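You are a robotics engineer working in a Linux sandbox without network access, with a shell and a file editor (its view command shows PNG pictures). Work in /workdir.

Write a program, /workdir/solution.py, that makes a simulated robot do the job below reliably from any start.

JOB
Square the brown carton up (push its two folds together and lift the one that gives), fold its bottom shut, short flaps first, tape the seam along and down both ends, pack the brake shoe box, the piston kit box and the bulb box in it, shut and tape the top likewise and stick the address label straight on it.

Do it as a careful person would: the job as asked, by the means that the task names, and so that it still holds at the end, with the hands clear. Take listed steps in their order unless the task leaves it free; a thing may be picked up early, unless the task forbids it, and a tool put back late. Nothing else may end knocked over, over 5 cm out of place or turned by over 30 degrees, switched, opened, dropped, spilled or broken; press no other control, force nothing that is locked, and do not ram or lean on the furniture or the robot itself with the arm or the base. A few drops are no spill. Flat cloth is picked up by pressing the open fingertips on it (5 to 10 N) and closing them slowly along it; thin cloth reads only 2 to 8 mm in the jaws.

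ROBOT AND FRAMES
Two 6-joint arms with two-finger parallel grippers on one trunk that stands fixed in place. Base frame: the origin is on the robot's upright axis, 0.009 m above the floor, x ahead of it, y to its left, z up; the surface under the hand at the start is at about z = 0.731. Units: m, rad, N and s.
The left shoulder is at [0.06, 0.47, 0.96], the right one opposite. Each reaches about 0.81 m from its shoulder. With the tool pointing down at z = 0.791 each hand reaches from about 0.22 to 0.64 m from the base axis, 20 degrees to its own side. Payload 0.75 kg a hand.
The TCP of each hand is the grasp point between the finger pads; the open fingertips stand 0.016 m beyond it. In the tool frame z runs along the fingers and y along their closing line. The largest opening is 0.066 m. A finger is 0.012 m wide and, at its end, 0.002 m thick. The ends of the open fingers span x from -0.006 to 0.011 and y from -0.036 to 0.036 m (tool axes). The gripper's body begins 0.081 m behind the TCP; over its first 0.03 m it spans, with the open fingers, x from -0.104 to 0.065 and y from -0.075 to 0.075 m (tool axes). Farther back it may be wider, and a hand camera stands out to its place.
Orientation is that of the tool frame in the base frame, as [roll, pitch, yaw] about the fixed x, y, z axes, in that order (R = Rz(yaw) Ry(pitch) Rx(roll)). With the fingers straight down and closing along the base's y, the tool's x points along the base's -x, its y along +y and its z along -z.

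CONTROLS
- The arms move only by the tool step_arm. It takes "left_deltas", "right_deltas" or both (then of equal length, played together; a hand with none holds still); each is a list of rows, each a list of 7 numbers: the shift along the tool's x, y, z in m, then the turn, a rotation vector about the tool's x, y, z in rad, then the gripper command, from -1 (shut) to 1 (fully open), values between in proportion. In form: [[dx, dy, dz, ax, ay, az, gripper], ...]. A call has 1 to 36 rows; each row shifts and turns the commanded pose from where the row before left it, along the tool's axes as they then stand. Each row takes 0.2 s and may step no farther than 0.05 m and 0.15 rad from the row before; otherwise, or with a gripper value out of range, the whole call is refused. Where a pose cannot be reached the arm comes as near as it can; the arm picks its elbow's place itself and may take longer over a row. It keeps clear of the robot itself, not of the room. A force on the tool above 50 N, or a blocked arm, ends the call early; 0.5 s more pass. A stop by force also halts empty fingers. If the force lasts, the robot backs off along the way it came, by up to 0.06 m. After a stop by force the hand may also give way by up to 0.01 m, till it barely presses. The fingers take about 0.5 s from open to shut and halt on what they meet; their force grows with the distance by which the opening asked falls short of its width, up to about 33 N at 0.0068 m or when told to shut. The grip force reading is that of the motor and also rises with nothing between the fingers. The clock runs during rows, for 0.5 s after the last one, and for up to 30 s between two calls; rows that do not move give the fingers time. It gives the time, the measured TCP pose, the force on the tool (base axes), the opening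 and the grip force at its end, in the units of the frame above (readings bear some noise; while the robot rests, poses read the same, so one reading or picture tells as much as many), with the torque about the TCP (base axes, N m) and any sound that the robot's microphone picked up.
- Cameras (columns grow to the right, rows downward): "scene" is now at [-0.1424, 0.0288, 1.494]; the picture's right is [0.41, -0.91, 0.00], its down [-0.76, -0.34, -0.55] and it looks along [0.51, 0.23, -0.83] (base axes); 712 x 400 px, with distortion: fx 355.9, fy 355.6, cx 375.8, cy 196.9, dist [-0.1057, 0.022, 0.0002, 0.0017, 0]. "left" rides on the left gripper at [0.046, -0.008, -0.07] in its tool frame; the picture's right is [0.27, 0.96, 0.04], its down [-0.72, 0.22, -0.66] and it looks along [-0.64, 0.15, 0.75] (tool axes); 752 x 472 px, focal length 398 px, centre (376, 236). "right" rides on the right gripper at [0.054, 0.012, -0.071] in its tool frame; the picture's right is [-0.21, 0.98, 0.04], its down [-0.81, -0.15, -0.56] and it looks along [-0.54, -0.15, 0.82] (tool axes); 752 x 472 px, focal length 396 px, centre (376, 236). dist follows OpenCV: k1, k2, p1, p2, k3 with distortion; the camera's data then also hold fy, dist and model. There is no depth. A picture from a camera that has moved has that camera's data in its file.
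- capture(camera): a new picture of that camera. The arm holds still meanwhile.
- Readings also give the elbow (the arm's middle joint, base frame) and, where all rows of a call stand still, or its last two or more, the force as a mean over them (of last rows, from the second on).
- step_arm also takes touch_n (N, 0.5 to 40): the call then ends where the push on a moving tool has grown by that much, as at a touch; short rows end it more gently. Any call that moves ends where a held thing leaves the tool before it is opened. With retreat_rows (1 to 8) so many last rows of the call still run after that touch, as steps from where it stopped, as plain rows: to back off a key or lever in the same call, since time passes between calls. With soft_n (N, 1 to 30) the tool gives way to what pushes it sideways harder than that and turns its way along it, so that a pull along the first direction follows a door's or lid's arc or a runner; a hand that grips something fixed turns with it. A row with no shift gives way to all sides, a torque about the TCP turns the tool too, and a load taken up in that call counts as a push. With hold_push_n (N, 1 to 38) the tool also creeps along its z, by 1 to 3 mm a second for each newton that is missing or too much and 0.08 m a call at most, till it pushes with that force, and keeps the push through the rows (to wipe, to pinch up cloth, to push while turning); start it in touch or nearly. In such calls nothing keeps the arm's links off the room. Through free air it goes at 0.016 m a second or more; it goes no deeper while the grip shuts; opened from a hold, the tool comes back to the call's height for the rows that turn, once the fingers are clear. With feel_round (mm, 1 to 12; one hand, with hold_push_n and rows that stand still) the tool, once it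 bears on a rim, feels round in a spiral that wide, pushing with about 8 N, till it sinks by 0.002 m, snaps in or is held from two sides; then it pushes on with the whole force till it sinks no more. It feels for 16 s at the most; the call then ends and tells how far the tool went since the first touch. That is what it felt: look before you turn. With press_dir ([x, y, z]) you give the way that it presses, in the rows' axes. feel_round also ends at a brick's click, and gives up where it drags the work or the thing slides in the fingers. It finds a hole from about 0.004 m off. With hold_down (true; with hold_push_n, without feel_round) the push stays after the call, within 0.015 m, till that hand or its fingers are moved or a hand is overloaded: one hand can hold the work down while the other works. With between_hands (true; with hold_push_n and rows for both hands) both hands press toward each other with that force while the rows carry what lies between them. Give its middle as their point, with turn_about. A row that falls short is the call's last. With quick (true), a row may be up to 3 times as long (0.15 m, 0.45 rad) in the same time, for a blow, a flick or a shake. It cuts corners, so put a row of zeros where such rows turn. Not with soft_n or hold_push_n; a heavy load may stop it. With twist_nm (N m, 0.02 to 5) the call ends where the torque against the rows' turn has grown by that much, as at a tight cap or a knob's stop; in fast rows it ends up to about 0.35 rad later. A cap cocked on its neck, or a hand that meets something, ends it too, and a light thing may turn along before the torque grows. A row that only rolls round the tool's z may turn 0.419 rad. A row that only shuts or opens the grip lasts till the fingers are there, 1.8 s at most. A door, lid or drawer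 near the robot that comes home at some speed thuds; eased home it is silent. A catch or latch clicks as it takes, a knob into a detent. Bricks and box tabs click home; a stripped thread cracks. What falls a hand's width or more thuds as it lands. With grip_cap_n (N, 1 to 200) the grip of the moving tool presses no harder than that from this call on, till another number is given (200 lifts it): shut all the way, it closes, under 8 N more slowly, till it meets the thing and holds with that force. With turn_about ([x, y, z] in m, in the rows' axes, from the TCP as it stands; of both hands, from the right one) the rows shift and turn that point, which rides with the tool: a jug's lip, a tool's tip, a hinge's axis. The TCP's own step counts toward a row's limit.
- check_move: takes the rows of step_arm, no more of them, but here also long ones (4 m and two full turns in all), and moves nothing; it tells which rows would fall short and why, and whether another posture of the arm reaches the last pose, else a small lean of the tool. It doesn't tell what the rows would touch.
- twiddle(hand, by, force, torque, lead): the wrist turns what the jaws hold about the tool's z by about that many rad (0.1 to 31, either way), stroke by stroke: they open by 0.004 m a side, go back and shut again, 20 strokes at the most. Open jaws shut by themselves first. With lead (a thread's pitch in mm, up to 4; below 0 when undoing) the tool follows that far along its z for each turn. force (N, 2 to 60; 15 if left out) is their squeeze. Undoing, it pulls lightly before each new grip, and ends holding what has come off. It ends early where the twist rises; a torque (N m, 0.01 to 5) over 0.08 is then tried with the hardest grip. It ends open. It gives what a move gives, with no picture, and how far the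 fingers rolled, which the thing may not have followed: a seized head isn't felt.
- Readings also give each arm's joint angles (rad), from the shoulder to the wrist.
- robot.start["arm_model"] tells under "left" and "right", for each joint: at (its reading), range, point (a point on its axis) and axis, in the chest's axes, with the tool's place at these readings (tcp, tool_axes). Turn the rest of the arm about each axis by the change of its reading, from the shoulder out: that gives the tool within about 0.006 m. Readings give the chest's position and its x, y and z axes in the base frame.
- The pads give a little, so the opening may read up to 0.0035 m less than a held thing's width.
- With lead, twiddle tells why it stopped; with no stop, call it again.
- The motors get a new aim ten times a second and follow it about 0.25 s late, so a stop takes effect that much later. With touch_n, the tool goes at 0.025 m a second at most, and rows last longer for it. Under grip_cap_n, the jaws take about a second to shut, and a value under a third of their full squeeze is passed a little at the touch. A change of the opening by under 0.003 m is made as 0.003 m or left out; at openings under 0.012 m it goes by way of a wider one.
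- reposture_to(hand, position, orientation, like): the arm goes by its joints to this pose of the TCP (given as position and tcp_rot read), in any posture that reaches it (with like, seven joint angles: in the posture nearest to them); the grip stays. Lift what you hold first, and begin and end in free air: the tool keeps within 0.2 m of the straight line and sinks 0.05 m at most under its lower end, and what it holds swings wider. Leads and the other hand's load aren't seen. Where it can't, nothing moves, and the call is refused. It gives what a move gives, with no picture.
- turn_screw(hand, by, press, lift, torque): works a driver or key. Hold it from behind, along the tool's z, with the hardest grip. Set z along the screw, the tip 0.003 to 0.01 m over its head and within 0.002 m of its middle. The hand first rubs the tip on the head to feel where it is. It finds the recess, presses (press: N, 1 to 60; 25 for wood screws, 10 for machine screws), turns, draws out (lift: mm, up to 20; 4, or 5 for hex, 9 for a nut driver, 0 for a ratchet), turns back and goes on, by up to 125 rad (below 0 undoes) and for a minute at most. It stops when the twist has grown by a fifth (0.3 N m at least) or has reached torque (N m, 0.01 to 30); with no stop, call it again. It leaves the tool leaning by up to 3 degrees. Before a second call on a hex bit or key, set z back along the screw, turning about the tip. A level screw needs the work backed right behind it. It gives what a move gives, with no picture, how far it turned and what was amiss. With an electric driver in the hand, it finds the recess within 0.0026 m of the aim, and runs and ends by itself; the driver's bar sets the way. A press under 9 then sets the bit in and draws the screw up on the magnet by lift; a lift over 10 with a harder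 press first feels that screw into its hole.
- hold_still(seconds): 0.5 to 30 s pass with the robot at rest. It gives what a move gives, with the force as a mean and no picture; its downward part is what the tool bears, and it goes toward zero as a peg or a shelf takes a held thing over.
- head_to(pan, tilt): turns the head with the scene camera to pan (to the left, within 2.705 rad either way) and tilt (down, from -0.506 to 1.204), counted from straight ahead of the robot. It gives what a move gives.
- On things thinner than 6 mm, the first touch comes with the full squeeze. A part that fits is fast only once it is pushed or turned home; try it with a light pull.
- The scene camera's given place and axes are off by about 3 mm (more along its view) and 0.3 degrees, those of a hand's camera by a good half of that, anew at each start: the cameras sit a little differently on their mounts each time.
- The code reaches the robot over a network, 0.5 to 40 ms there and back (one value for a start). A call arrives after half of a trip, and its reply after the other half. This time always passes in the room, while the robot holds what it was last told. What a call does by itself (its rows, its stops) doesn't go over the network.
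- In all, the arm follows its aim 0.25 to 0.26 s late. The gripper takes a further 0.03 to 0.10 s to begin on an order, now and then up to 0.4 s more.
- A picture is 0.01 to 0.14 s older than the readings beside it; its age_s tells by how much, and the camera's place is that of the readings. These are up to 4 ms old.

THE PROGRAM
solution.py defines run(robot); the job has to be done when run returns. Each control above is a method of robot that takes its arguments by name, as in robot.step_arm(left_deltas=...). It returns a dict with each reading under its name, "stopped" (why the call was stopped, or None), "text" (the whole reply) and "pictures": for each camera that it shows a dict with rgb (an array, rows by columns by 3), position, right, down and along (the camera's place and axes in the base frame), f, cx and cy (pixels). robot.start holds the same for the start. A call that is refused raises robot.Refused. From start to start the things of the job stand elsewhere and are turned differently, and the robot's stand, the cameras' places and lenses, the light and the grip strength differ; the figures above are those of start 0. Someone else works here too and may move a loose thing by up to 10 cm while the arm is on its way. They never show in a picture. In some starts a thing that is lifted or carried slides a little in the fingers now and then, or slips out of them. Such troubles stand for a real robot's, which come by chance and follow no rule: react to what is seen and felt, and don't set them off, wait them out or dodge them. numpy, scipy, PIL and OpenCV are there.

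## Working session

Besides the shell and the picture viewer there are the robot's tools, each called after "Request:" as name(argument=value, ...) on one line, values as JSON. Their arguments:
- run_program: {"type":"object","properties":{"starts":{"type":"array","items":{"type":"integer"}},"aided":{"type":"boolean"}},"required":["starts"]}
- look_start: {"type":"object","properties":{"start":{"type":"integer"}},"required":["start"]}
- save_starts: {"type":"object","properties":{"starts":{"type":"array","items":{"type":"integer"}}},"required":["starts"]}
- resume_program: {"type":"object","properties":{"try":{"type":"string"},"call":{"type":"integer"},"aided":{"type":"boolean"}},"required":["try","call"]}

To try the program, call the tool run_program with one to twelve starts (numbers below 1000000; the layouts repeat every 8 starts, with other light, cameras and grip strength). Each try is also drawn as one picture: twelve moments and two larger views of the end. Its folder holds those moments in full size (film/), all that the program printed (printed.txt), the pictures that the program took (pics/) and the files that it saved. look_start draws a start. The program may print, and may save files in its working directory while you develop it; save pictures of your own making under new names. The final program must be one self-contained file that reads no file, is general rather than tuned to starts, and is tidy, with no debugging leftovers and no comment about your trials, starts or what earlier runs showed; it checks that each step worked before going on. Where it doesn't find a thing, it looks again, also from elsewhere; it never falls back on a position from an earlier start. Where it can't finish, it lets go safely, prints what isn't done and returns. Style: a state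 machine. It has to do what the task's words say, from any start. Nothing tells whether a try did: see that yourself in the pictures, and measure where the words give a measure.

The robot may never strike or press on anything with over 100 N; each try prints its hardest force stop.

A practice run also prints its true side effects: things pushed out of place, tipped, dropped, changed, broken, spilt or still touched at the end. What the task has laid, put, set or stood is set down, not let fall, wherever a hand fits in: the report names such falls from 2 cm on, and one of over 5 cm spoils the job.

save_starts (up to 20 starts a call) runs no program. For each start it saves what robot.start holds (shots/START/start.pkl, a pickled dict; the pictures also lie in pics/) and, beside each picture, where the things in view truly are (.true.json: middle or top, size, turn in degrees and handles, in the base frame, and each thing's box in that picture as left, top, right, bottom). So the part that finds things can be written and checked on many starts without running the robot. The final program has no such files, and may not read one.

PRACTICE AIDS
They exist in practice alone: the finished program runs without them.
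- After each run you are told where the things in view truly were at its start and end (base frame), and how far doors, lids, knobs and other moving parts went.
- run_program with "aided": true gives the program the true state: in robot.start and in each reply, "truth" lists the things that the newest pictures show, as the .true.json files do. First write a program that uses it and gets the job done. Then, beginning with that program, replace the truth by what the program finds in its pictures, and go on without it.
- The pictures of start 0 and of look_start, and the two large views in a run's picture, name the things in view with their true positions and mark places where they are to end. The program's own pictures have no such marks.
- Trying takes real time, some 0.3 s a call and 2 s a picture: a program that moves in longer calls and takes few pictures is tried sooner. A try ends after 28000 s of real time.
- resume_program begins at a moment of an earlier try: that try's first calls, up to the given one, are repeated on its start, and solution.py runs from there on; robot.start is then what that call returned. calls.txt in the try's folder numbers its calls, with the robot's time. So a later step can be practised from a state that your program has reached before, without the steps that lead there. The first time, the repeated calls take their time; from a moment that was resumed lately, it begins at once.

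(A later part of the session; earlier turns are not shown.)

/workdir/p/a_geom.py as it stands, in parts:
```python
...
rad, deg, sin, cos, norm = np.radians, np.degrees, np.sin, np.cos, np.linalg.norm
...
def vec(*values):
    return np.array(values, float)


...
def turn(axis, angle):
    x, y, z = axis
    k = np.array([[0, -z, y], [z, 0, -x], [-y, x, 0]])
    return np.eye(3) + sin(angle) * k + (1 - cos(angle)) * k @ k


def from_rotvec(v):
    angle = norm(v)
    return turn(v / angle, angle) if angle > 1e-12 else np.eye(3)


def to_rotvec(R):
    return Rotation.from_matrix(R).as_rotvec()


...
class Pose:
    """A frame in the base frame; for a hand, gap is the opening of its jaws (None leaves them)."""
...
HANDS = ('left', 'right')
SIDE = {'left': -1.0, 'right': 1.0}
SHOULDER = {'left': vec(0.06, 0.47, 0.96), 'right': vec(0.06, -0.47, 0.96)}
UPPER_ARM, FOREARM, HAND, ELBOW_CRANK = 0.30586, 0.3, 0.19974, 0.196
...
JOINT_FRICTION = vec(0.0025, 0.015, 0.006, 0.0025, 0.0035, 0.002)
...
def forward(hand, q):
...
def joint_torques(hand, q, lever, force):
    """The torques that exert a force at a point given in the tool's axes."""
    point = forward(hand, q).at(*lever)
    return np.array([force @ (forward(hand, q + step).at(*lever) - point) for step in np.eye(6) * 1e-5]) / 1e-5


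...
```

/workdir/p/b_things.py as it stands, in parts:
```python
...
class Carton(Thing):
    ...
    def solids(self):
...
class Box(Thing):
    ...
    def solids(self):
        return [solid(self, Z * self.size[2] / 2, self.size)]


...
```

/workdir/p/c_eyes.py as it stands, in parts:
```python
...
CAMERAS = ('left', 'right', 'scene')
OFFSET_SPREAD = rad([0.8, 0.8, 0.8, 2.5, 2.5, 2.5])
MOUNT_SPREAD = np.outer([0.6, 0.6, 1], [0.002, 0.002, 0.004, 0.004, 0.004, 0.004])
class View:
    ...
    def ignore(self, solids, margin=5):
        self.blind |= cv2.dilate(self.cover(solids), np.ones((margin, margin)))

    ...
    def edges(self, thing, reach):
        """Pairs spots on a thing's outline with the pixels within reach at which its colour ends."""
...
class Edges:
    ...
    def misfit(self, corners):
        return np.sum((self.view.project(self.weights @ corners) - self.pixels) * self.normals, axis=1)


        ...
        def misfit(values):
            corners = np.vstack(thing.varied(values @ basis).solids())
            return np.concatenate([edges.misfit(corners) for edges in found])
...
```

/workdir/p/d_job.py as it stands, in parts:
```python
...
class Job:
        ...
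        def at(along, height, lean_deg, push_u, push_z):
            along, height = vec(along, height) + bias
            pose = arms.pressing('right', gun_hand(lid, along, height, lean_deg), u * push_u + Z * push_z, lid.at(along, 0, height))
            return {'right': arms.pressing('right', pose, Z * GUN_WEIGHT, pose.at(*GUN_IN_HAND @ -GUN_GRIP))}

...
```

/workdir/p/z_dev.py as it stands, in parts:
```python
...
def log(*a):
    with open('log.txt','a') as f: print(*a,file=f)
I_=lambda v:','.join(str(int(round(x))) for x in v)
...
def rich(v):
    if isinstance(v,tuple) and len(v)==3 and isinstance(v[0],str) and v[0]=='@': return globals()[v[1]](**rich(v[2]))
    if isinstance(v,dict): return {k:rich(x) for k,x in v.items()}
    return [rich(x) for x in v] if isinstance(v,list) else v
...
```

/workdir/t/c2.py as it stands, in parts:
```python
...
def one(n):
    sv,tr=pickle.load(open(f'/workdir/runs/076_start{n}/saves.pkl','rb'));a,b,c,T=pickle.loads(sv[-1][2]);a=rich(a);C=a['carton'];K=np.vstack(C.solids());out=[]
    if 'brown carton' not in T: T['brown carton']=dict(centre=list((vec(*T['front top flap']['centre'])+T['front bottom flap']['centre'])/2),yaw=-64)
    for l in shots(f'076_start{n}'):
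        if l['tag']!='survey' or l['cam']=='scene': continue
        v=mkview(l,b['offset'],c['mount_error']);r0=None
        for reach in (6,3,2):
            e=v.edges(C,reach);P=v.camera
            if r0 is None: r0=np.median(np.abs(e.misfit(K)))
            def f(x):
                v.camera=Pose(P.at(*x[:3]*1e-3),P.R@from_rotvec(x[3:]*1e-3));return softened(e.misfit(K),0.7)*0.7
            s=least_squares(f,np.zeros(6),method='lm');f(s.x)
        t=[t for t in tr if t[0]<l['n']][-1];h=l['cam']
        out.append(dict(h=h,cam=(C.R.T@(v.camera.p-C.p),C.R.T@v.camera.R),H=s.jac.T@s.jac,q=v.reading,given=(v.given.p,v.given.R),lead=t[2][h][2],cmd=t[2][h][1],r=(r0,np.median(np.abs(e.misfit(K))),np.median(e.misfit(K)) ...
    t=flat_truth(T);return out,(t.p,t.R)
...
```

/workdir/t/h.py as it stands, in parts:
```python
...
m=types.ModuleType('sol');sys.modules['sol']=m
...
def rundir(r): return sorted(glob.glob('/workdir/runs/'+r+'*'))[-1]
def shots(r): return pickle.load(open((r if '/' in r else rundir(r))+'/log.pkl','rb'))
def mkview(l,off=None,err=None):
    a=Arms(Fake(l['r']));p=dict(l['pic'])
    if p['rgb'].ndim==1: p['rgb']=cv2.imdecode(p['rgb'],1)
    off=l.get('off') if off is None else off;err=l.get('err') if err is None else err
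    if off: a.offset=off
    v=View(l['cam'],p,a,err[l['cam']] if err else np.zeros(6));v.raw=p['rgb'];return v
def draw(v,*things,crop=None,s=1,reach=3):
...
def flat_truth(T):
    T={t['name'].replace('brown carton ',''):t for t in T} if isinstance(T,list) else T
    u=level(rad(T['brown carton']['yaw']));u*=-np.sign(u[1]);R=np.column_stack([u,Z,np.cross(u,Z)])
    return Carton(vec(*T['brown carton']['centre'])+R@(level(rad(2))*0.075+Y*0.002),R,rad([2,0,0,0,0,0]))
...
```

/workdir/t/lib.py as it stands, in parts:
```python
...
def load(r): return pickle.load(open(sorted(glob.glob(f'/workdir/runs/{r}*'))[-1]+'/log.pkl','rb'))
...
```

```bash
cd /workdir && cat > t/c3.py <<'E'
exec(open('/workdir/t/h.py').read())
D=pickle.load(open('/tmp/pnp.pkl','rb'))
def chain(h,q):
    s=SIDE[h];b=turn(Z,s*q[0]);f=b@turn(Y,q[1]+q[2]);w=f@turn(Z,s*q[3]);P=forward(h,q);e=SHOULDER[h]+b@vec(sin(q[1]+ELBOW_CRANK),0,cos(q[1]+ELBOW_CRANK))*UPPER_ARM;W=P.at(0,0,-HAND)
    return [Pose(SHOULDER[h],np.eye(3)),Pose(SHOULDER[h],b),Pose(SHOULDER[h],b@turn(Y,q[1]+ELBOW_CRANK)),Pose(e,f),Pose(W,w),Pose(W,w@turn(Y,q[4]))]
for o,t in D:
    for v in o:
        h,q=v['h'],v['q'];v['L']=np.linalg.cholesky(np.linalg.inv(np.linalg.inv(v['H'])*0.3**2+np.diag([.1,.1,.1,.3,.3,.3])**2)).T
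        r=forward(h,q);v['m']=(r.R.T@(v['given'][0]-r.p),r.R.T@v['given'][1])
        v['g']=[joint_torques(h,q,l,-Z) for l in((0,0,-HAND),(0,0,-HAND+1),(1,0,-HAND))];v['g']=[v['g'][0],v['g'][1]-v['g'][0],v['g'][2]-v['g'][0]]
        v['true']=(t[0]+t[1]@v['cam'][0],t[1]@v['cam'][1]);v['c']=t[0]
def res(v,dq,mo,c):
    P=forward(v['h'],v['q']+dq);R=P.R@v['m'][1];p=P.at(*v['m'][0])+R@mo[:3];R=R@from_rotvec(mo[3:]);Q=from_rotvec(c[3:]);tp=v['c']+Q@(v['true'][0]-v['c'])+c[:3];tR=Q@v['true'][1]
    return np.r_[tR.T@(p-tp),to_rotvec(tR.T@R)]*1000
def lin(v,x0):
    f=lambda x:res(v,x[:6],x[6:12],x[12:]);v['r0']=f(x0);v['J']=np.array([(f(x0+d)-v['r0'])*1e6 for d in np.eye(18)*1e-6]).T;v['r0']=v['r0']-v['J']@x0
    tp,tR=v['true'];v['G']=np.array([np.r_[tR.T@a,0,0,0] if k==0 else np.r_[tR.T@np.cross(a,tp-F.p),tR.T@a] for F in chain(v['h'],v['q']) for k in(0,1) for a in F.R.T]).T*1000
ARMS=[[v for v in o if v['h']==h] for o,t in D for h in HANDS]
for V in ARMS:
    x=least_squares(lambda x:np.concatenate([res(v,x,np.zeros(6),np.zeros(6))*[1,1,1,.3,.3,.3] for v in V]),np.zeros(6)).x
    for v in V: lin(v,np.r_[x,np.zeros(12)])
def fit(shared,own=lambda v:np.zeros((6,0)),name='',cs=[.0005,.0005,.0003,.001,.001,.005],noise=np.zeros(6),show=False):
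    from scipy.linalg import block_diag
    As,bs,ld,Bs=[],[],0,[]
    for V in ARMS:
        B=np.vstack([v['L']@np.c_[v['J']*np.r_[OFFSET_SPREAD,MOUNT_SPREAD[0],cs],own(v)] for v in V]);N=block_diag(*[v['L']@v['J'][:,:6]*noise for v in V]);Lc=np.linalg.cholesky(B@B.T+N@N.T+np.eye(len(B)));ld+=2*np.log(np.diag(Lc)).sum()
        As.append(np.linalg.solve(Lc,np.vstack([v['L']@shared(v) for v in V])));bs.append(np.linalg.solve(Lc,-np.concatenate([v['L']@v['r0'] for v in V])));Bs.append(np.linalg.solve(Lc,B))
    A,b=np.vstack(As),np.concatenate(bs);x=np.linalg.lstsq(A,b)[0];chi=np.sum((A@x-b)**2)
    print(f'{name}: chi2/n {chi/len(b):.2f} nll {chi+ld:.0f}',' '.join(f'{a*1000:.1f}({e*1000:.1f})' for a,e in zip(x,np.sqrt(np.diag(np.linalg.pinv(A.T@A))))) if len(x) else '')
    if show:
        for A,b,B in zip(As,bs,Bs): y=B.T@(b-A@x);print(deg(y[:6]*OFFSET_SPREAD).round(1),(y[6:12]*MOUNT_SPREAD[0]*1000).round(1),y[18:].round(1),round(np.mean((b-A@x)**2),1))
    return chi+ld
none=lambda v:np.zeros((6,0));Jq=lambda v:v['J'][:,:6]
tau=lambda v:v['g'][0]*vec(0,1.5,1.3,1,1,1)+0.06*v['g'][1]-0.015*v['g'][2]
if __name__=='__main__':
    fit(none,name='offsets');fit(lambda v:Jq(v)*tau(v),name='flex');fit(lambda v:Jq(v)*np.tanh(tau(v)/.003),name='sign');fit(lambda v:Jq(v)*v['lead']/JOINT_FRICTION,name='dir')
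    fit(lambda v:np.c_[Jq(v)*tau(v),Jq(v)*v['lead']/JOINT_FRICTION],name='flex+dir')
    fl=lambda v:np.c_[Jq(v)*tau(v),Jq(v)*v['lead']/JOINT_FRICTION,(Jq(v)*np.tanh(tau(v)/.003))[:,3:]]
    fit(fl,name='all');fit(fl,lambda v:Jq(v)*v['q']*0.003,name='gain');fit(fl,lambda v:v['G']*np.tile([1,1,1,0,0,0],6)*0.001,name='len');fit(fl,lambda v:v['G']*np.tile([0,0,0,1,1,1],6)*0.003,name='axes');fit(fl,lambda v:np.c_[Jq(v)*sin(v['q']),Jq(v)*cos(v['q'])]*0.003,name='ecc')
E
python3 t/c3.py
```

```text
offsets: chi2/n 28.09 nll 22389 
flex: chi2/n 27.31 nll 21805 0.0(0.0) -6.8(0.6) 1.1(1.9) -6.2(5.0) -80.6(6.1) -209.9(15.4)
sign: chi2/n 27.32 nll 21816 0.0(0.0) -1.9(3.5) 1.5(3.5) 0.6(0.1) -2.0(0.1) -0.9(0.1)
dir: chi2/n 27.21 nll 21732 0.3(0.0) -0.4(0.0) -0.1(0.0) -0.8(0.1) 0.4(0.0) 0.2(0.1)
flex+dir: chi2/n 26.63 nll 21300 0.0(0.0) -3.0(0.6) 1.3(2.1) 14.3(5.3) -151.6(14.3) -176.3(18.0) 0.3(0.0) -0.2(0.0) 0.2(0.0) -0.5(0.1) -0.3(0.1) 0.2(0.1)
all: chi2/n 26.56 nll 21249 0.0(0.0) -2.5(0.6) 6.1(2.4) -25.9(14.4) -104.3(16.1) 240.0(73.1) 0.3(0.0) -0.3(0.0) 0.0(0.1) -0.4(0.1) -0.2(0.1) 0.5(0.1) 0.6(0.2) -1.1(0.2) -2.6(0.5)
gain: chi2/n 22.71 nll 18637 0.0(0.0) -15.4(2.2) -5.2(4.3) -48.9(23.6) -65.3(22.2) -40.6(108.0) -0.1(0.1) -0.1(0.0) 0.4(0.1) -0.4(0.1) 0.1(0.1) 1.9(0.1) 1.2(0.3) -0.5(0.3) 1.0(0.8)
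len: chi2/n 21.04 nll 17460 0.0(0.0) 11.9(1.4) 6.0(4.1) -108.0(15.9) -79.8(20.6) 389.6(76.9) 0.1(0.1) -0.0(0.1) 0.4(0.1) -0.6(0.1) 0.0(0.1) 1.1(0.1) 1.4(0.2) -0.3(0.3) -3.7(0.5)
axes: chi2/n 19.82 nll 16510 0.0(0.0) -5.6(0.7) 11.5(2.7) -25.2(17.6) -230.9(18.5) 92.6(77.3) -0.2(0.1) -0.3(0.0) -0.1(0.1) -0.6(0.1) -1.1(0.1) 0.3(0.1) 0.3(0.2) -1.5(0.3) -0.8(0.5)
ecc: chi2/n 21.54 nll 17842 0.0(0.0) -16.1(2.2) -12.7(4.4) -115.3(22.2) -19.8(23.4) 316.4(110.1) -0.3(0.1) -0.1(0.0) 0.3(0.1) -0.1(0.1) 0.1(0.1) 1.6(0.2) 2.2(0.3) -0.4(0.3) -1.7(0.9)
```

```bash
cd /workdir && cat > t/x.py <<'E'
__name__='x'
exec(open('/workdir/t/c3.py').read())
for k in (6,7,10):
    V=ARMS[k];S=np.r_[OFFSET_SPREAD,MOUNT_SPREAD[0],[.0005,.0005,.0003,.001,.001,.005]]
    B=np.vstack([v['L']@v['J']*S for v in V]);b=-np.concatenate([v['L']@v['r0'] for v in V]);x=np.linalg.solve(B.T@B+np.eye(18),B.T@b)*S;print(I_(x*1000))
    for v in V: r=v['r0']+v['J']@x;print('   ',I_(deg(v['q'])),'|',r.round(1),'|',I_(v['L']@r),np.round(v['r'][1],2),v['r'][3],np.sqrt(np.diag(np.linalg.inv(v['H'])))[[0,1]].round(1))
for s in (0.001,0.003,0.006): fit(none,noise=np.ones(6)*s,name=f'noise{s}')
fit(none,cs=[.0005,.0005,.003,.01,.01,.005],name='tilt')
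fit(lambda v:v['J'][:,6:12],name='mount')
fit(lambda v:v['G'],name='geom')
E
python3 t/x.py
```

```text
11,4,3,-21,-29,-49,0,0,1,-2,1,1,1,-1,0,1,5,-7
    50,9,96,0,68,0 | [-0.5 -2.  -0.1 -3.7  2.6  2.5] | 4,-3,-2,1,1,2 0.12 149 [1.7 3.5]
    59,21,89,-2,62,52 | [-0.6  1.3  0.7  3.8 -1.3 -1.4] | -6,2,7,3,-1,-2 0.11 121 [3.1 5. ]
    48,12,106,28,36,82 | [-5.3  4.3 -1.5 12.9 15.6  0.9] | 0,4,3,11,6,2 0.13 122 [3.7 1. ]
    39,16,100,42,43,89 | [-0.5 -0.8 -0.6 -0.6  2.4  0.7] | 3,-3,-3,0,2,1 0.22 114 [3.4 4.1]
    36,39,75,30,70,8 | [ -7.4  -7.1  -6.7 -17.6  24.2  -4.3] | -3,-1,-1,-16,15,-5 0.12 79 [1.6 1.3]
    42,22,88,2,62,-53 | [ 0.  -0.3 -0.5  0.  -0.2  1.3] | 1,-2,-4,0,-2,2 0.13 159 [0.8 0.4]
    53,12,106,-28,36,-82 | [-0.8  0.4 -0.6  0.8  0.5  0.4] | -5,1,-6,1,0,1 0.14 151 [0.8 0.9]
    61,16,101,-43,42,-89 | [ 3.3 -0.1  0.4 -1.2 -5.8 -4.1] | 9,2,7,3,-9,-6 0.21 140 [0.8 1.9]
    64,39,75,-30,70,-9 | [ 0.6  0.2 -0.3  0.8 -1.6 -2.7] | 0,1,-1,-1,-3,-4 0.06 99 [ 4.8 10. ]
23,9,-1,-23,-60,44,0,0,-4,-2,-3,-2,3,3,0,-6,0,19
    46,2,105,0,65,1 | [-2.1 -4.9  0.4 -9.8  2.  -3.3] | -11,-3,-4,0,6,-2 0.2 213 [1.4 6.5]
    55,15,98,-2,58,53 | [ 0.5 -0.4  0.6 -0.4  1.4 -1.9] | 6,-2,6,0,4,-3 0.1 149 [1.3 0.5]
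    44,7,114,30,33,80 | [  3.3   0.5  -1.4   1.9 -11.4  -2.6] | -5,1,1,3,-5,-5 0.25 130 [4.4 1.8]
    34,10,109,45,41,85 | [-2.9 -0.5 -0.4 -1.7  8.   1.3] | -2,0,-4,-1,6,2 0.18 113 [2.  2.4]
    31,33,86,30,67,5 | [  4.   -3.8  -3.9 -11.  -14.3   7.9] | 5,2,0,-7,-10,13 0.14 100 [1.3 1.3]
    37,16,98,2,59,-54 | [ 0.3  0.9  1.6  2.4 -2.5  2.5] | 0,2,12,3,-6,4 0.1 160 [0.9 0.6]
    49,6,114,-30,34,-80 | [-0.7  0.3 -0.6  1.6  2.1  2.1] | 1,-1,-4,3,1,3 0.16 178 [1.3 0.8]
    59,10,109,-45,41,-85 | [-1.4 -1.7 -1.2 -5.   3.6  1.6] | 2,0,-4,-3,3,2 0.13 142 [1.4 1.7]
    61,33,86,-31,67,-5 | [-0.8 -1.  -0.7 -2.9  4.1  0.4] | 3,3,1,-2,4,1 0.07 124 [1.1 1.4]
-9,13,-11,-2,29,17,1,-2,-1,-6,0,-1,-1,1,0,-1,-2,-5
    55,26,67,0,80,0 | [ 1.5 -0.5 -0.2 -2.8 -1.1 -2.8] | 8,4,-5,-6,1,-3 0.15 181 [1.2 4.4]
    62,40,52,-1,78,50 | [ 2.7 -3.5  1.5 -7.1 -8.  -1.1] | -4,-5,4,1,-1,-2 0.08 111 [5.9 6.6]
    54,28,78,21,46,91 | [-3.8  0.7 -2.1  3.1 11.6  1.8] | 0,0,-2,4,5,3 0.2 121 [4.  1.5]
    46,31,72,34,52,102 | [ 0.9 -1.6 -0.2 -4.7 -2.2  0.6] | 1,0,1,-1,0,1 0.24 107 [3.8 4.4]
    48,40,52,1,79,-50 | [-2.1  0.6  1.2  0.5  5.9 -0.2] | -4,4,10,2,9,0 0.13 162 [0.7 0.5]
    57,28,78,-22,46,-91 | [-0.2 -0.6 -1.2 -0.3 -0.3  2.5] | -2,-5,-11,-1,-4,3 0.08 135 [1.6 0.8]
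    65,32,71,-34,52,-102 | [ 2.4 -0.5 -0.3 -3.  -6.4 -3.2] | 0,4,4,6,-7,-3 0.19 115 [1.3 3.3]
noise0.001: chi2/n 13.62 nll 12572 
noise0.003: chi2/n 7.77 nll 9111 
noise0.006: chi2/n 4.67 nll 7478 
tilt: chi2/n 26.78 nll 21568 
mount: chi2/n 28.06 nll 22366 -1.5(0.5) -0.6(0.3) 0.1(0.6) -1.6(0.6) 10.0(4.4) -13.0(5.9)
geom: chi2/n 23.55 nll 19009 -4.0(0.7) 1.6(0.3) -0.6(0.2) 2.8(0.5) 2.7(0.4) -1.6(1.3) -1.1(0.4) 0.4(0.1) -0.6(0.2) 2.1(0.4) 11.3(0.8) -1.6(1.3) -4.2(0.7) 0.4(0.1) -4.1(0.2) 2.5(0.4) 11.3(0.8) -1.1(0.4) -6.6(0.4) 0.4(0.1) 1.4(0.1) 2.3(0.7) 12.6(0.9) 16.7(1.2) 1.9(0.2) 0.2(0.0) 1.4(0.1) -1.3(0.3) 15.5(1.1) 16.7(1.2) -2.6(0.2) 0.2(0.0) 1.8(0.5) 3.7(0.4) 15.5(1.1) -14.2(2.6)
```

```bash
cd /workdir && cat >> t/h.py <<'E'
def final(r,i=-1):
    sv,tr=pickle.load(open(rundir(r)+'/saves.pkl','rb'));a,b,c,T=pickle.loads(sv[i][2]);return rich(a),rich(b),rich(c),T
E
cat > t/x.py <<'E'
exec(open('/workdir/t/h.py').read())
D=pickle.load(open('/tmp/pnp.pkl','rb'));a,b,c,T=final('076_start3');C=a['carton'];L=[l for l in shots('076_start3') if l['cam']!='scene'];ims=[]
for i in (4,9):
    v=mkview(L[i],b['offset'],c['mount_error']);d=D[3][0][i];v.camera=Pose(C.at(*d['cam'][0]),C.R@d['cam'][1]);ims.append(draw(v,C,s=1.6)[:620])
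cv2.imwrite('t/a.png',np.vstack(ims))
for k,t in T.items():
    if 'wall' in k or 'bottom' in k or k=='brown carton': print(k,t['size'],t.get('now'),t.get('foot_top_z'),I_(flat_truth(T).R.T@(t['centre']-vec(*T['brown carton']['centre']))*1000))
E
python3 t/x.py
```

```text
brown carton [0.22, 0.101, 0.004] None [0.733, 0.736] 0,0,0Traceback (most recent call last):
  File "/workdir/t/x.py", line 7, in <module>
    if 'wall' in k or 'bottom' in k or k=='brown carton': print(k,t['size'],t.get('now'),t.get('foot_top_z'),I_(flat_truth(T).R.T@(t['centre']-vec(*T['brown carton']['centre']))*1000))
                                                                  ~^^^^^^^^
KeyError: 'size'
```

View /workdir/t/a.png

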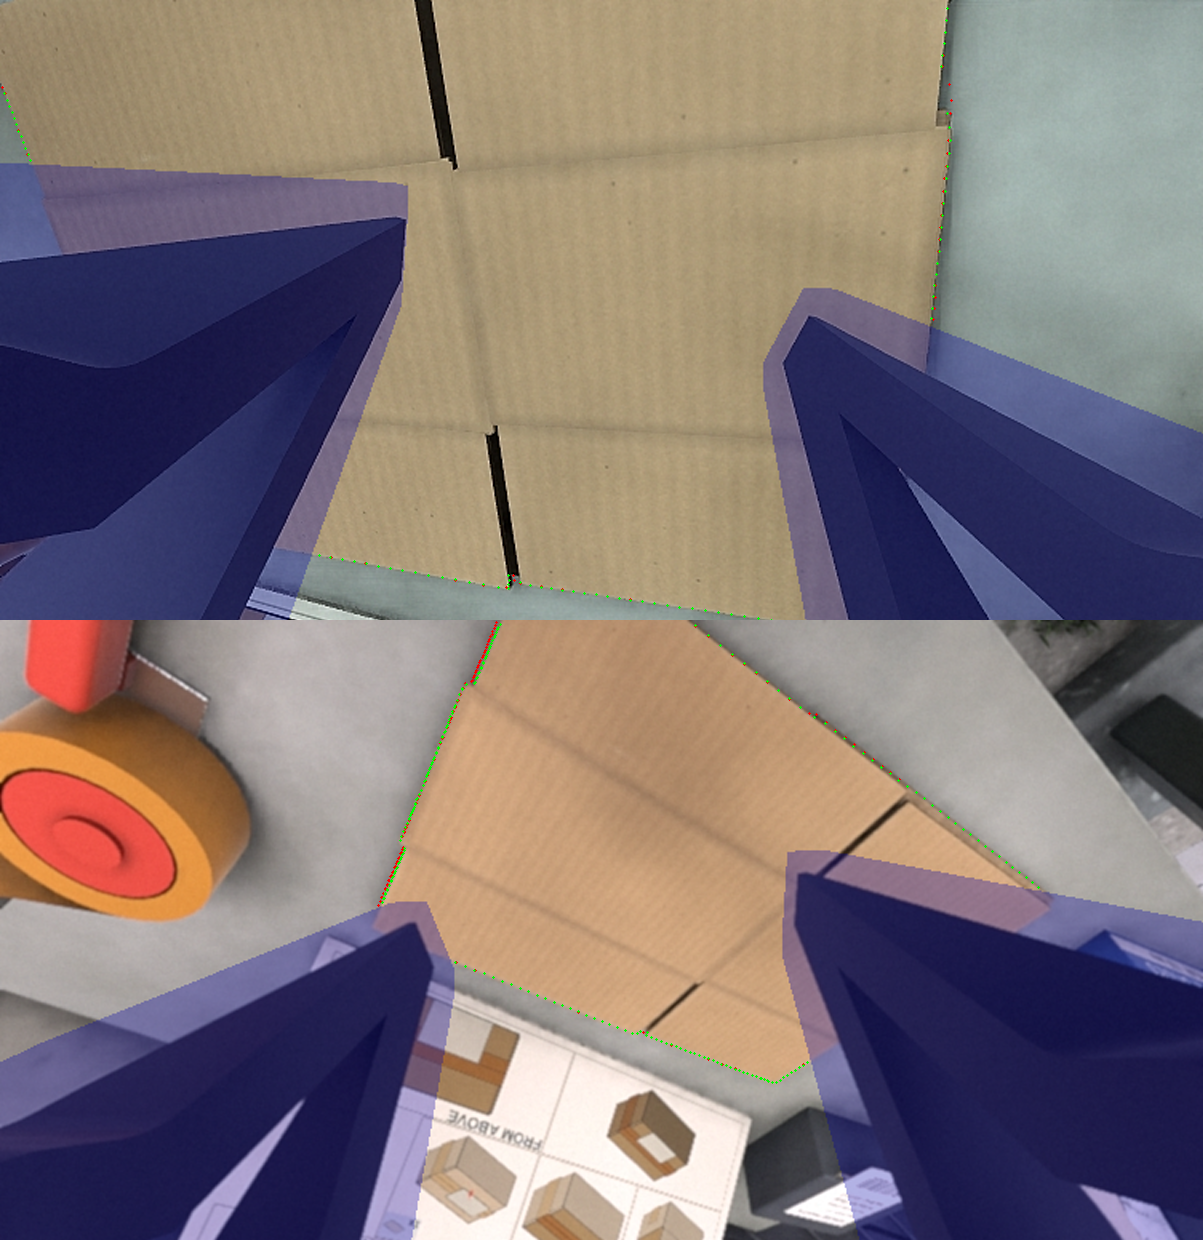

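```bash
cd /workdir && cat > t/c4.py <<'E'
exec(open('/workdir/t/h.py').read())
from itertools import combinations
def feats(v):
    k,d=cv2.SIFT_create(2000,contrastThreshold=0.01).detectAndCompute(cv2.cvtColor(v.raw,cv2.COLOR_RGB2GRAY),1-v.blind)
    p=cv2.undistortPoints(np.array([x.pt for x in k]).reshape(-1,1,2)-0.25,v.lens,v.distortion)[:,0];return np.c_[p,np.ones(len(p))],np.sqrt(d/d.sum(1,keepdims=True))
def epi(A,B,a,b):
    a,b,t=a@A.R.T,b@B.R.T,B.p-A.p;na,nb=np.cross(t,a),np.cross(t,b)
    return 400*np.sum(na*b,1)/np.sqrt(np.sum((na@B.R[:,:2])**2+(nb@A.R[:,:2])**2,1))
def one(n):
    cv2.setNumThreads(1)
    a,b,c,T=final(f'076_start{n}');L=shots(f'076_start{n}')[1:];V=[mkview(l,b['offset'],c['mount_error']) for l in L];t0=time.time();F=[feats(v) for v in V];M={}
    for i,j in combinations(range(len(V)),2):
        S=F[i][1]@F[j][1].T;k=S.argmax(1);r=np.arange(len(S));top=S[r,k];ok=S.argmax(0)[k]==r;S[r,k]=0;ok&=(1-top)<0.7*(1-S.max(1))
        A,B=F[i][0][ok],F[j][0][k[ok]];e=epi(V[i].camera,V[j].camera,A,B);g=np.abs(e)<5
        M[i,j]=(A[g],B[g],len(e),e[g])
    print(n,f'{time.time()-t0:.0f}s',int(np.mean([len(f[0]) for f in F])),sum(m[2] for m in M.values()),[sum(len(m[0]) for k,m in M.items() if i in k) for i in range(len(V))],np.median(np.abs(np.concatenate([m[3] for m in M.values()]))).round(2))
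    return M
if __name__=='__main__':
    from multiprocessing import Pool
    pickle.dump(Pool(2).map(one,range(8)),open('/tmp/match.pkl','wb'))
E
OPENBLAS_NUM_THREADS=1 python3 t/c4.py
```

```text
0 3s 905 8740 [384, 321, 382, 368, 350, 292, 185, 249, 261, 160, 265, 305, 256, 139, 210, 61, 149, 58, 234, 272, 247] 0.77
2 3s 971 9277 [378, 301, 330, 569, 375, 474, 536, 280, 191, 314, 408, 125, 357, 497, 431, 98, 135, 34, 117, 56, 200, 249, 171] 0.72
4 2s 1016 8269 [380, 215, 397, 334, 550, 430, 358, 288, 280, 156, 171, 248, 265, 112, 195, 95, 307, 79, 191, 159] 0.62
6 2s 755 7961 [387, 240, 341, 311, 318, 498, 279, 354, 393, 186, 275, 491, 393, 183, 201, 47, 243, 90, 326, 281, 205] 0.58
1 3s 881 11463 [378, 310, 281, 294, 251, 307, 221, 327, 258, 276, 219, 249, 197, 77, 199, 259, 275, 174, 280, 22, 107, 45, 195, 462, 607, 510] 0.5
3 3s 877 12537 [476, 292, 244, 294, 199, 246, 306, 283, 168, 552, 454, 352, 416, 217, 386, 511, 525, 303, 298, 46, 215, 70, 189, 356, 404, 342] 0.75
5 3s 1241 13098 [516, 373, 574, 624, 509, 610, 559, 657, 375, 624, 858, 227, 540, 892, 867, 229, 160, 59, 146, 58, 337, 90] 0.8
7 2s 934 8685 [464, 205, 283, 273, 248, 427, 328, 337, 359, 244, 242, 399, 312, 178, 239, 25, 224, 80, 394, 298, 495] 0.56
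```

```bash
cd /workdir && cat > t/c5.py <<'E'
__name__='x';exec(open('/workdir/t/c4.py').read());__name__='__main__'
MM=pickle.load(open('/tmp/match.pkl','rb'))
def mv(P,x): return Pose(P.at(*x[:3]*1e-3),P.R@from_rotvec(x[3:]*1e-3))
def two(n):
    a,b,c,T=final(f'076_start{n}');tr=pickle.load(open(f'/workdir/runs/076_start{n}/saves.pkl','rb'))[1];L=shots(f'076_start{n}')[1:];V=[mkview(l,b['offset'],c['mount_error']) for l in L];M=MM[n];C=a['carton'];K=np.vstack(C.solids());N=len(V)
    if 'brown carton' not in T: T['brown carton']=dict(centre=list((vec(*T['front top flap']['centre'])+T['front bottom flap']['centre'])/2),yaw=-64)
    P0=[v.camera for v in V];x=np.zeros((N,6));E=[v.edges(C,4) for v in V]
    for sc in (2,2,1,1,1,.5,.5,.5,.4,.4,.4,.4):
        P=[mv(p,d) for p,d in zip(P0,x)];Pd=[[mv(p,d*1e-2) for d in np.eye(6)] for p in P];H=np.zeros((6*N,6*N));g=np.zeros(6*N);al=[];He=H.copy();ae=[]
        for (i,j),(A,B,*_) in M.items():
            if len(A)<4: continue
            r=epi(P[i],P[j],A,B);J=np.array([epi(p,P[j],A,B)-r for p in Pd[i]]+[epi(P[i],p,A,B)-r for p in Pd[j]]).T*100;w=1/(1+(r/sc)**2)**2;k=np.r_[6*i:6*i+6,6*j:6*j+6];H[np.ix_(k,k)]+=J.T*w@J;g[k]+=J.T*w@r;al+=list(r)
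        for i,e in enumerate(E):
            def f(p): V[i].camera=p;return e.misfit(K)
            r=f(P[i]);J=np.array([f(p)-r for p in Pd[i]]).T*100;w=0.05/(1+(r/1)**2);k=np.r_[6*i:6*i+6];He[np.ix_(k,k)]+=J.T*w@J;g[k]+=J.T*w@r;ae+=list(r)
        x-=np.linalg.solve(H+He+np.eye(6*N)*1e-3,g+x.ravel()*1e-3).reshape(N,6)
    al=np.abs(al);print(n,np.percentile(al,[25,50,75]).round(2),np.median(np.abs(ae)).round(2),np.std(x,0).round(1));t=flat_truth(T);out=[]
    for l,v,p in zip(L,V,P):
        h=l['cam'];tt=[t for t in tr if t[0]<l['n']][-1]
        out.append(dict(h=h,cam=(C.R.T@(p.p-C.p),C.R.T@p.R),q=v.reading,given=(v.given.p,v.given.R),lead=tt[2][h][2] if h in HANDS else None,reply=l['r']))
    return out,(t.p,t.R),H,He
from multiprocessing import Pool
pickle.dump(Pool(2).map(two,range(8)),open('/tmp/ba.pkl','wb'))
E
OPENBLAS_NUM_THREADS=1 python3 t/c5.py
cat > t/c6.py <<'E'
exec(open('/workdir/t/h.py').read())
src=open('/workdir/t/c3.py').read();exec(src[src.index('def chain'):src.index('for o,t in D')]);exec(src[src.index('def res'):src.index('ARMS=')])
from scipy.linalg import block_diag
D=pickle.load(open('/tmp/ba.pkl','rb'));S=[]
for o,t,H,He in D:
    V=[v for v in o if v['h'] in HANDS];k=np.repeat([v['h'] in HANDS for v in o],6);Cv=np.linalg.inv(H/0.35**2+He/0.35**2+np.eye(len(H))*1e-4)[np.ix_(k,k)]
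    for v in V:
        h,q=v['h'],v['q'];r=forward(h,q);v['m']=(r.R.T@(v['given'][0]-r.p),r.R.T@v['given'][1])
        v['g']=[joint_torques(h,q,l,-Z) for l in((0,0,-HAND),(0,0,-HAND+1),(1,0,-HAND))];v['g']=[v['g'][0],v['g'][1]-v['g'][0],v['g'][2]-v['g'][0]]
        v['true']=(t[0]+t[1]@v['cam'][0],t[1]@v['cam'][1]);v['c']=t[0]
    for h in HANDS:
        W=[v for v in V if v['h']==h];x=least_squares(lambda x:np.concatenate([res(v,x,np.zeros(6),np.zeros(6))*[1,1,1,.3,.3,.3] for v in W]),np.zeros(6)).x
        for v in W: lin(v,np.r_[x,np.zeros(12)])
    S.append((V,Cv))
none=lambda v:np.zeros((6,0));Jq=lambda v:v['J'][:,:6]
tau=lambda v:v['g'][0]*vec(0,1.5,1.3,1,1,1)+0.06*v['g'][1]-0.015*v['g'][2]
def fit(shared=none,own=none,name='',cs=[.0005,.0005,.0003,.001,.001,.005],noise=np.zeros(6),show=False):
    As,bs,ld,Bs=[],[],0,[]
    for V,Cv in S:
        B=np.vstack([np.hstack([np.c_[v['J'][:,:12]*np.r_[OFFSET_SPREAD,MOUNT_SPREAD[0]],own(v)]*(v['h']==h) for h in HANDS]+[v['J'][:,12:]*cs]) for v in V]);N=block_diag(*[Jq(v)*noise for v in V]);Lc=np.linalg.cholesky(B@B.T+N@N.T+Cv+np.diag(np.tile([.1,.1,.1,.3,.3,.3],len(V)))**2);ld+=2*np.log(np.diag(Lc)).sum()
        As.append(np.linalg.solve(Lc,np.vstack([shared(v) for v in V])));bs.append(np.linalg.solve(Lc,-np.concatenate([v['r0'] for v in V])));Bs.append(np.linalg.solve(Lc,B))
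    A,b=np.vstack(As),np.concatenate(bs);x=np.linalg.lstsq(A,b)[0];chi=np.sum((A@x-b)**2)
    if name: print(f'{name}: chi2/n {chi/len(b):.2f} nll {chi+ld:.0f}',' '.join(f'{a*1000:.1f}({e*1000:.1f})' for a,e in zip(x,np.sqrt(np.diag(np.linalg.pinv(A.T@A))))) if len(x) else '')
    if show:
        for A,b,B in zip(As,bs,Bs):
            Y_=B.T@(b-A@x)
            for y in Y_[:-6].reshape(2,-1): print(deg(y[:6]*OFFSET_SPREAD).round(1),(y[6:12]*MOUNT_SPREAD[0]*1000).round(1),y[12:].round(1),round(np.mean((b-A@x)**2),1),I_(Y_[-6:]*cs*1000))
    return chi+ld
if __name__=='__main__':
    fit(name='offsets');fit(lambda v:Jq(v)*tau(v),name='flex');fit(lambda v:Jq(v)*np.tanh(tau(v)/.003),name='sign');fit(lambda v:Jq(v)*v['lead']/JOINT_FRICTION,name='dir')
    fit(none,lambda v:Jq(v)*v['q']*0.003,name='gain');fit(none,lambda v:v['G']*np.tile([1,1,1,0,0,0],6)*0.001,name='len');fit(none,lambda v:v['G']*np.tile([0,0,0,1,1,1],6)*0.003,name='axes');fit(none,lambda v:np.c_[Jq(v)*sin(v['q']),Jq(v)*cos(v['q'])]*0.003,name='ecc')
    for s in (0.0005,0.001,0.003): fit(noise=np.ones(6)*s,name=f'noise{s}')
E
python3 t/c6.py
```

```text
0 [0.13 0.36 0.98] 0.31 [1.9 1.7 1.1 3.5 4.5 3.2]
2 [0.1  0.25 0.61] 0.31 [1.4 1.4 1.3 2.9 2.9 3.7]
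4 [0.09 0.28 0.77] 0.36 [1.5 1.4 0.9 3.7 3.3 2.7]
6 [0.1  0.25 0.62] 0.33 [1.3 1.2 1.1 3.2 2.8 1.8]
1 [0.11 0.3  0.82] 0.3 [2.4 1.6 1.2 3.5 4.5 2.6]
3 [0.12 0.31 0.82] 0.31 [1.2 1.  1.1 2.7 3.  1.2]
5 [0.09 0.23 0.58] 0.36 [1.3 2.7 1.  4.8 3.3 2.3]
7 [0.11 0.29 0.78] 0.27 [1.4 1.1 1.1 3.  3.5 2.3]
offsets: chi2/n 7.42 nll 7080 
flex: chi2/n 7.33 nll 6982 0.0(0.0) -0.5(0.4) -2.1(1.5) -9.9(3.8) -36.9(5.7) -71.0(14.6)
sign: chi2/n 7.39 nll 7045 0.0(0.0) -1.7(3.5) 0.6(3.5) -0.0(0.1) -0.5(0.1) -0.2(0.1)
dir: chi2/n 7.36 nll 7019 0.1(0.0) 0.0(0.0) 0.1(0.0) -0.1(0.0) 0.3(0.0) 0.0(0.1)
gain: chi2/n 6.27 nll 6212 
len: chi2/n 5.14 nll 5109 
axes: chi2/n 5.63 nll 5586 
ecc: chi2/n 6.05 nll 6081 
noise0.0005: chi2/n 4.50 nll 4768 
noise0.001: chi2/n 3.12 nll 3967 
noise0.003: chi2/n 1.35 nll 3522 
```

```bash
cd /workdir && cat > t/x.py <<'E'
__name__='x'
exec(open('/workdir/t/c6.py').read())
fit(none,lambda v:v['G']*np.tile([1,1,1,3,3,3],6)*0.003,name='geom')
fit(lambda v:v['J'][:,6:12],name='mount')
fit(lambda v:v['J'][:,12:],name='carton')
fit(cs=[.005,.005,.005,.01,.01,.01],name='free carton')
for k in range(6): fit(noise=np.eye(6)[k]*0.003,name=f'noise{k}')
l=shots('076_start3')[3];print({k:v for k,v in l['pic'].items() if k!='rgb'});print(l['r']['left_joint angles'],l['r']['left_position'])
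for V,_ in S[3:4]:
    for v in V[:9]: print((v['m'][0]*1000).round(1),(to_rotvec(V[0]['m'][1].T@v['m'][1])*1000).round(1),((forward(v['h'],v['q']).p-v['reply']['left_position'])*1000).round(1),v['reply']['chest position'])
E
python3 t/x.py
```

```text
geom: chi2/n 3.52 nll 4369 
mount: chi2/n 7.42 nll 7075 0.1(0.5) -0.4(0.3) 0.3(0.6) -0.7(0.6) -4.0(4.3) 5.1(5.7)
carton: chi2/n 7.35 nll 7006 0.6(0.2) -0.3(0.2) 0.9(0.1) -0.6(0.4) -1.9(0.5) -3.3(1.8)
free carton: chi2/n 6.38 nll 6188 
noise0: chi2/n 6.30 nll 6603 
noise1: chi2/n 5.79 nll 6087 
noise2: chi2/n 5.88 nll 6198 
noise3: chi2/n 6.06 nll 6250 
noise4: chi2/n 6.14 nll 6345 
noise5: chi2/n 6.45 nll 6578 
{'position': array([0.3193, 0.072 , 1.0163]), 'right': array([-0.9184,  0.2948, -0.2637]), 'down': array([0.2703, 0.9545, 0.1257]), 'along': array([ 0.2888,  0.0442, -0.9563]), 'f': 371.1, 'cx': 376.0, 'cy': 236.0, 'age_s': 0.045}
[0.84, 0.213, 0.0, 1.843, 0.487, 0.623, 1.435] [0.3418, 0.0748, 0.9337]
[ 45.8 -18.  -69.8] [-0.  0.  0.] [0.1 0.5 0.2] [-0.0002, -0.0, 0.9601]
[ 45.8 -18.1 -70.6] [-1.1 -1.6 -1.1] [-0.4  0.4 -0.6] [-0.0002, -0.0, 0.9601]
[ 45.1 -18.2 -70.1] [ 0.8  1.  -2.1] [-0.4 -0.5  0.3] [-0.0002, -0.0, 0.9601]
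[ 46.3 -17.8 -70.7] [ 2.5  2.4 -0.2] [ 0.2 -0.  -0.1] [-0.0002, -0.0, 0.9601]
[ 46.3 -17.7 -69.9] [2.8 2.1 1.4] [ 0.5 -0.2  0.8] [-0.0002, -0.0, 0.9601]
[ 46.2 -17.9 -70.1] [ 0.3  2.  -0.4] [-0.1 -0.3  0.1] [-0.0002, -0.0, 0.9601]
[ 46.3 -17.6 -70.2] [ 0.5  3.  -0.6] [-0.5 -0.2 -0.2] [-0.0002, -0.0, 0.9601]
[ 46.  -17.5 -70.7] [0.1 3.4 1.2] [ 0.4  0.3 -0.4] [-0.0002, -0.0, 0.9601]
[ 46.1 -17.5 -70.4] [-0.1  2.  -0.5] [-0.1 -0.1 -0. ] [-0.0002, -0.0, 0.9601]
```

```bash
cd /workdir && python3 - <<'E'
s=open('t/c4.py').read()
s=s.replace("t0=time.time();F=","t0=time.time();[v.ignore(a['carton'].solids()) for v in V];F=")
open('t/c4.py','w').write(s)
E
export OPENBLAS_NUM_THREADS=1; python3 t/c4.py | cut -c1-150; python3 t/c5.py; python3 t/c6.py
```

```text
1 2s 463 5002 [195, 114, 21, 72, 11, 95, 80, 90, 45, 169, 123, 76, 54, 26, 37, 65, 72, 64, 177, 13, 102, 22, 194, 440, 600, 499] 0.37
3 2s 563 7561 [298, 139, 53, 66, 31, 84, 92, 73, 52, 436, 351, 144, 212, 102, 251, 355, 293, 210, 251, 27, 213, 39, 182, 325, 397, 324] 0.9
5 2s 768 7640 [289, 174, 334, 330, 217, 296, 285, 545, 260, 368, 644, 55, 368, 681, 672, 105, 121, 26, 117, 32, 291, 86] 0.91
7 2s 658 5617 [318, 66, 103, 71, 40, 369, 247, 141, 140, 125, 119, 270, 131, 67, 184, 23, 211, 60, 359, 283, 483] 0.64
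0 2s 534 4626 [247, 120, 179, 131, 143, 165, 90, 67, 86, 28, 121, 161, 110, 22, 184, 33, 133, 33, 206, 266, 235] 0.87
2 2s 683 6084 [214, 167, 127, 371, 166, 282, 363, 214, 117, 195, 316, 28, 277, 375, 317, 70, 113, 10, 92, 49, 199, 248, 170] 0.86
4 2s 675 5176 [205, 47, 249, 183, 347, 376, 275, 191, 136, 53, 88, 149, 187, 66, 147, 54, 287, 58, 178, 158] 0.61
6 2s 519 4891 [249, 61, 102, 140, 88, 362, 193, 144, 187, 72, 143, 331, 199, 57, 143, 43, 234, 57, 321, 272, 194] 0.68
1 [0.08 0.2  0.59] 0.22 [1.8 1.7 0.7 3.8 4.  2.7]
3 [0.1  0.26 0.7 ] 0.25 [1.5 1.4 1.3 3.6 4.  2.5]
5 [0.07 0.17 0.39] 0.29 [1.5 2.4 1.3 4.3 3.1 2.3]
7 [0.1  0.25 0.73] 0.27 [1.3 1.3 1.1 4.1 3.2 2.6]
0 [0.1  0.28 0.84] 0.26 [2.  1.7 1.3 3.9 4.7 4.3]
2 [0.08 0.2  0.46] 0.26 [1.2 1.6 1.5 2.8 2.8 3.2]
4 [0.08 0.22 0.61] 0.28 [1.3 1.5 0.8 3.7 3.7 2.5]
6 [0.09 0.23 0.6 ] 0.25 [1.3 1.4 1.7 3.3 3.1 2.5]
offsets: chi2/n 7.18 nll 7274 
flex: chi2/n 7.08 nll 7169 0.0(0.0) 0.6(0.4) 1.1(1.7) -11.6(4.3) -49.1(6.4) -55.0(17.9)
sign: chi2/n 7.10 nll 7191 0.0(0.0) -2.5(3.5) 1.6(3.5) -0.1(0.1) -1.1(0.1) -0.1(0.1)
dir: chi2/n 7.09 nll 7182 0.2(0.0) -0.1(0.0) -0.1(0.0) -0.1(0.0) 0.2(0.0) 0.1(0.1)
gain: chi2/n 5.87 nll 6210 
len: chi2/n 4.97 nll 5338 
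axes: chi2/n 5.25 nll 5598 
ecc: chi2/n 5.54 nll 5951 
noise0.0005: chi2/n 4.44 nll 5032 
noise0.001: chi2/n 3.05 nll 4154 
noise0.003: chi2/n 1.34 nll 3666 
```

```bash
cd /workdir && cat > t/x.py <<'E'
__name__='x';exec(open('/workdir/t/c4.py').read());__name__='__main__'
MM=pickle.load(open('/tmp/match.pkl','rb'));D=pickle.load(open('/tmp/ba.pkl','rb'))
def mv(P,x): return Pose(P.at(*x[:3]*1e-3),P.R@from_rotvec(x[3:6]*1e-3))
def ln(A,y):
    y=y*1e-3;p=A[:,:2];r=np.sum(p*p,1,keepdims=True);return np.c_[p*(1+y[0]+y[3]*r)+y[1:3],A[:,2]]
def two(n):
    o=D[n][0];N=len(o);P=[Pose(*v['cam']) for v in o];c=[CAMERAS.index(v['h']) for v in o];y=np.zeros((3,4));S=6*N+12
    for sc in (.5,.5,.4,.4,.4,.4,.4,.4):
        Pd=[[mv(p,d*1e-2) for d in np.eye(6)] for p in P];H=np.zeros((S,S));g=np.zeros(S);al=[]
        for (i,j),(A0,B0,*_) in MM[n].items():
            if len(A0)<4: continue
            A,B=ln(A0,y[c[i]]),ln(B0,y[c[j]]);r=epi(P[i],P[j],A,B);J=np.zeros((len(r),S))
            J[:,np.r_[6*i:6*i+6,6*j:6*j+6]]=np.array([epi(p,P[j],A,B)-r for p in Pd[i]]+[epi(P[i],p,A,B)-r for p in Pd[j]]).T*100
            for k,d in enumerate(np.eye(4)*.01): J[:,6*N+4*c[i]+k]+=(epi(P[i],P[j],ln(A0,y[c[i]]+d),B)-r)*100;J[:,6*N+4*c[j]+k]+=(epi(P[i],P[j],A,ln(B0,y[c[j]]+d))-r)*100
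            w=1/(1+(r/sc)**2)**2;H+=J.T*w@J;g+=J.T*w@r;al+=list(r)
        d=-np.linalg.solve(H+np.eye(S)*1e-3,g);P=[mv(p,e) for p,e in zip(P,d[:6*N].reshape(N,6))];y+=d[6*N:].reshape(3,4)
    print(n,np.percentile(np.abs(al),[25,50,75]).round(2),*y.round(1))
from multiprocessing import Pool
Pool(2).map(two,range(8))
E
OPENBLAS_NUM_THREADS=1 python3 t/x.py
```

```text
0 [0.08 0.23 0.77] [-13.4   2.4  -2.1  -4. ] [-11.    1.6  -7.2  -4.2] [-22.7  14.6  -2.1  -2.3]
3 [0.09 0.22 0.62] [-24.   -5.6  -2.2  -6. ] [-26.2   4.9  -5.3  -8.6] [-33.3   5.2   7.4 -23.2]
5 [0.07 0.16 0.37] [-13.1  -1.5  -1.9  -8.8] [-13.9   0.9  -0.5  -6.9] [-23.6   1.  -15.7 -10. ]
7 [0.08 0.23 0.65] [-21.9   1.1 -11.   -2.4] [-20.1   2.   -6.8  -5.5] [-26.4   3.1   4.6  -1.4]
1 [0.06 0.16 0.5 ] [-31.6  -2.2   1.1 -19.6] [-32.3   1.2   6.3 -15.6] [-38.3  -1.3   9.2 -19.1]
2 [0.07 0.18 0.42] [-26.6  -1.7  -7.2  -3.5] [-27.8   2.6  -4.8  -4.5] [-23.6   4.8  -0.7 -11.8]
4 [0.08 0.19 0.57] [-27.2  -4.6 -10.1  -5.6] [-14.8   2.3  -3.9  -4.8] [-10.5   4.9   7.3  -6.6]
6 [0.07 0.2  0.54] [-29.7  -0.8  -7.7  -3.4] [-14.6   1.7  -6.6  -2.3] [-28.3   4.5  -3.9 -13. ]
```

```bash
cd /workdir && cat > t/x.py <<'E'
__name__='x'
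exec(open('/workdir/t/c6.py').read())
def est(ws,we,noise,cn,off=OFFSET_SPREAD,mo=MOUNT_SPREAD[0],geo=0):
    E=[];nll=0;sd=[]
    for (o,t,H,He),(V,_) in zip(D,S):
        k=np.repeat([v['h'] in HANDS for v in o],6);Cv=np.linalg.inv(H*ws+He*we+np.eye(len(H))*1e-4)[np.ix_(k,k)]
        B=np.vstack([np.hstack([np.c_[v['J'][:,:12]*np.r_[off,mo],v['G']*geo]*(v['h']==h) for h in HANDS]) for v in V]);N=block_diag(*[Jq(v)*noise for v in V]);Cc=B@B.T+N@N.T+Cv+np.diag(np.tile(np.repeat(cn,3),len(V)))**2;W=np.linalg.inv(Cc)
        A=np.vstack([v['J'][:,[12,13,14,17]] for v in V]);b=-np.concatenate([v['r0'] for v in V]);P=np.linalg.inv(A.T@W@A);E.append(P@A.T@W@b*1000);sd.append(np.sqrt(np.diag(P))*1000)
        A=A*[.0006,.0006,.0006,.005];Cc+=A@A.T;nll+=b@np.linalg.solve(Cc,b)+np.linalg.slogdet(Cc)[1]
    return np.array(E),nll,np.mean(sd,0)
def show(*a,**k):
    E,nll,sd=est(*a,**k);print(a,*k,'rms',np.sqrt(np.mean(E**2,0)).round(1),'mean',E.mean(0).round(1),'sd',sd.round(1),round(nll))
if 1:
  for a in [(0,8,0,(.1,.3)),(8,8,0,(.1,.3)),(1,2,0,(.1,.3)),(0,8,.001,(.3,1)),(8,8,.001,(.3,1)),(1,2,.001,(.3,1)),(1,2,0,(.1,2)),(1,2,0,(.1,3)),(1,2,0,(1,.3)),(1,2,.002,(.1,.3)),(0,2,0,(.1,2)),(3,2,0,(.1,2)),(3,.5,0,(.1,2))]: show(*a)
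E
OPENBLAS_NUM_THREADS=1 python3 t/x.py
```

```text
(0, 8, 0, (0.1, 0.3)) rms [4.4 3.5 1.7 9.5] mean [ 0.9 -0.3 -0.2 -4.3] sd [0.5 0.5 0.5 1.2] 4616
(8, 8, 0, (0.1, 0.3)) rms [4.1 3.1 2.3 8.8] mean [ 0.3 -0.2  0.9 -3.7] sd [0.2 0.2 0.3 0.6] 7307
(1, 2, 0, (0.1, 0.3)) rms [4.1 3.2 2.  9. ] mean [ 0.3 -0.2  0.5 -3.6] sd [0.4 0.4 0.6 1.1] 3365
(0, 8, 0.001, (0.3, 1)) rms [4.4 3.8 1.7 9.2] mean [ 0.3  0.1  1.  -4.2] sd [0.9 1.  1.2 2.4] 4040
(8, 8, 0.001, (0.3, 1)) rms [4.6 3.4 3.  8.4] mean [-0.1 -0.2  2.1 -3.8] sd [0.6 0.6 0.8 1.1] 3496
(1, 2, 0.001, (0.3, 1)) rms [4.3 3.2 2.6 8.9] mean [ 0.  -0.1  1.7 -4. ] sd [0.8 0.8 1.1 1.7] 2941
(1, 2, 0, (0.1, 2)) rms [4.4 3.  1.8 9.4] mean [ 0.  -0.4  0.9 -4.1] sd [0.6 0.6 0.9 1.4] 3075
(1, 2, 0, (0.1, 3)) rms [4.5 3.1 1.7 9.5] mean [-0.1 -0.5  1.  -4.2] sd [0.7 0.7 1.1 1.6] 3198
(1, 2, 0, (1, 0.3)) rms [4.1 3.4 2.4 8.4] mean [-0.   0.1  1.6 -3.4] sd [0.9 0.9 1.1 1.7] 2972
(1, 2, 0.002, (0.1, 0.3)) rms [4.5 3.3 3.1 8.8] mean [-0.3 -0.1  2.4 -4. ] sd [0.9 0.9 1.3 1.8] 3149
(0, 2, 0, (0.1, 2)) rms [4.4 3.7 1.9 9.5] mean [ 0.6 -0.2  0.7 -4.3] sd [1.  1.1 1.4 2.8] 4385
(3, 2, 0, (0.1, 2)) rms [4.4 3.  1.9 9.3] mean [-0.  -0.5  1.  -3.9] sd [0.5 0.5 0.8 1.2] 3402
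(3, 0.5, 0, (0.1, 2)) rms [4.3 2.9 2.2 9.3] mean [-0.  -0.4  1.1 -3.7] sd [0.6 0.6 1.  1.9] 3237
```

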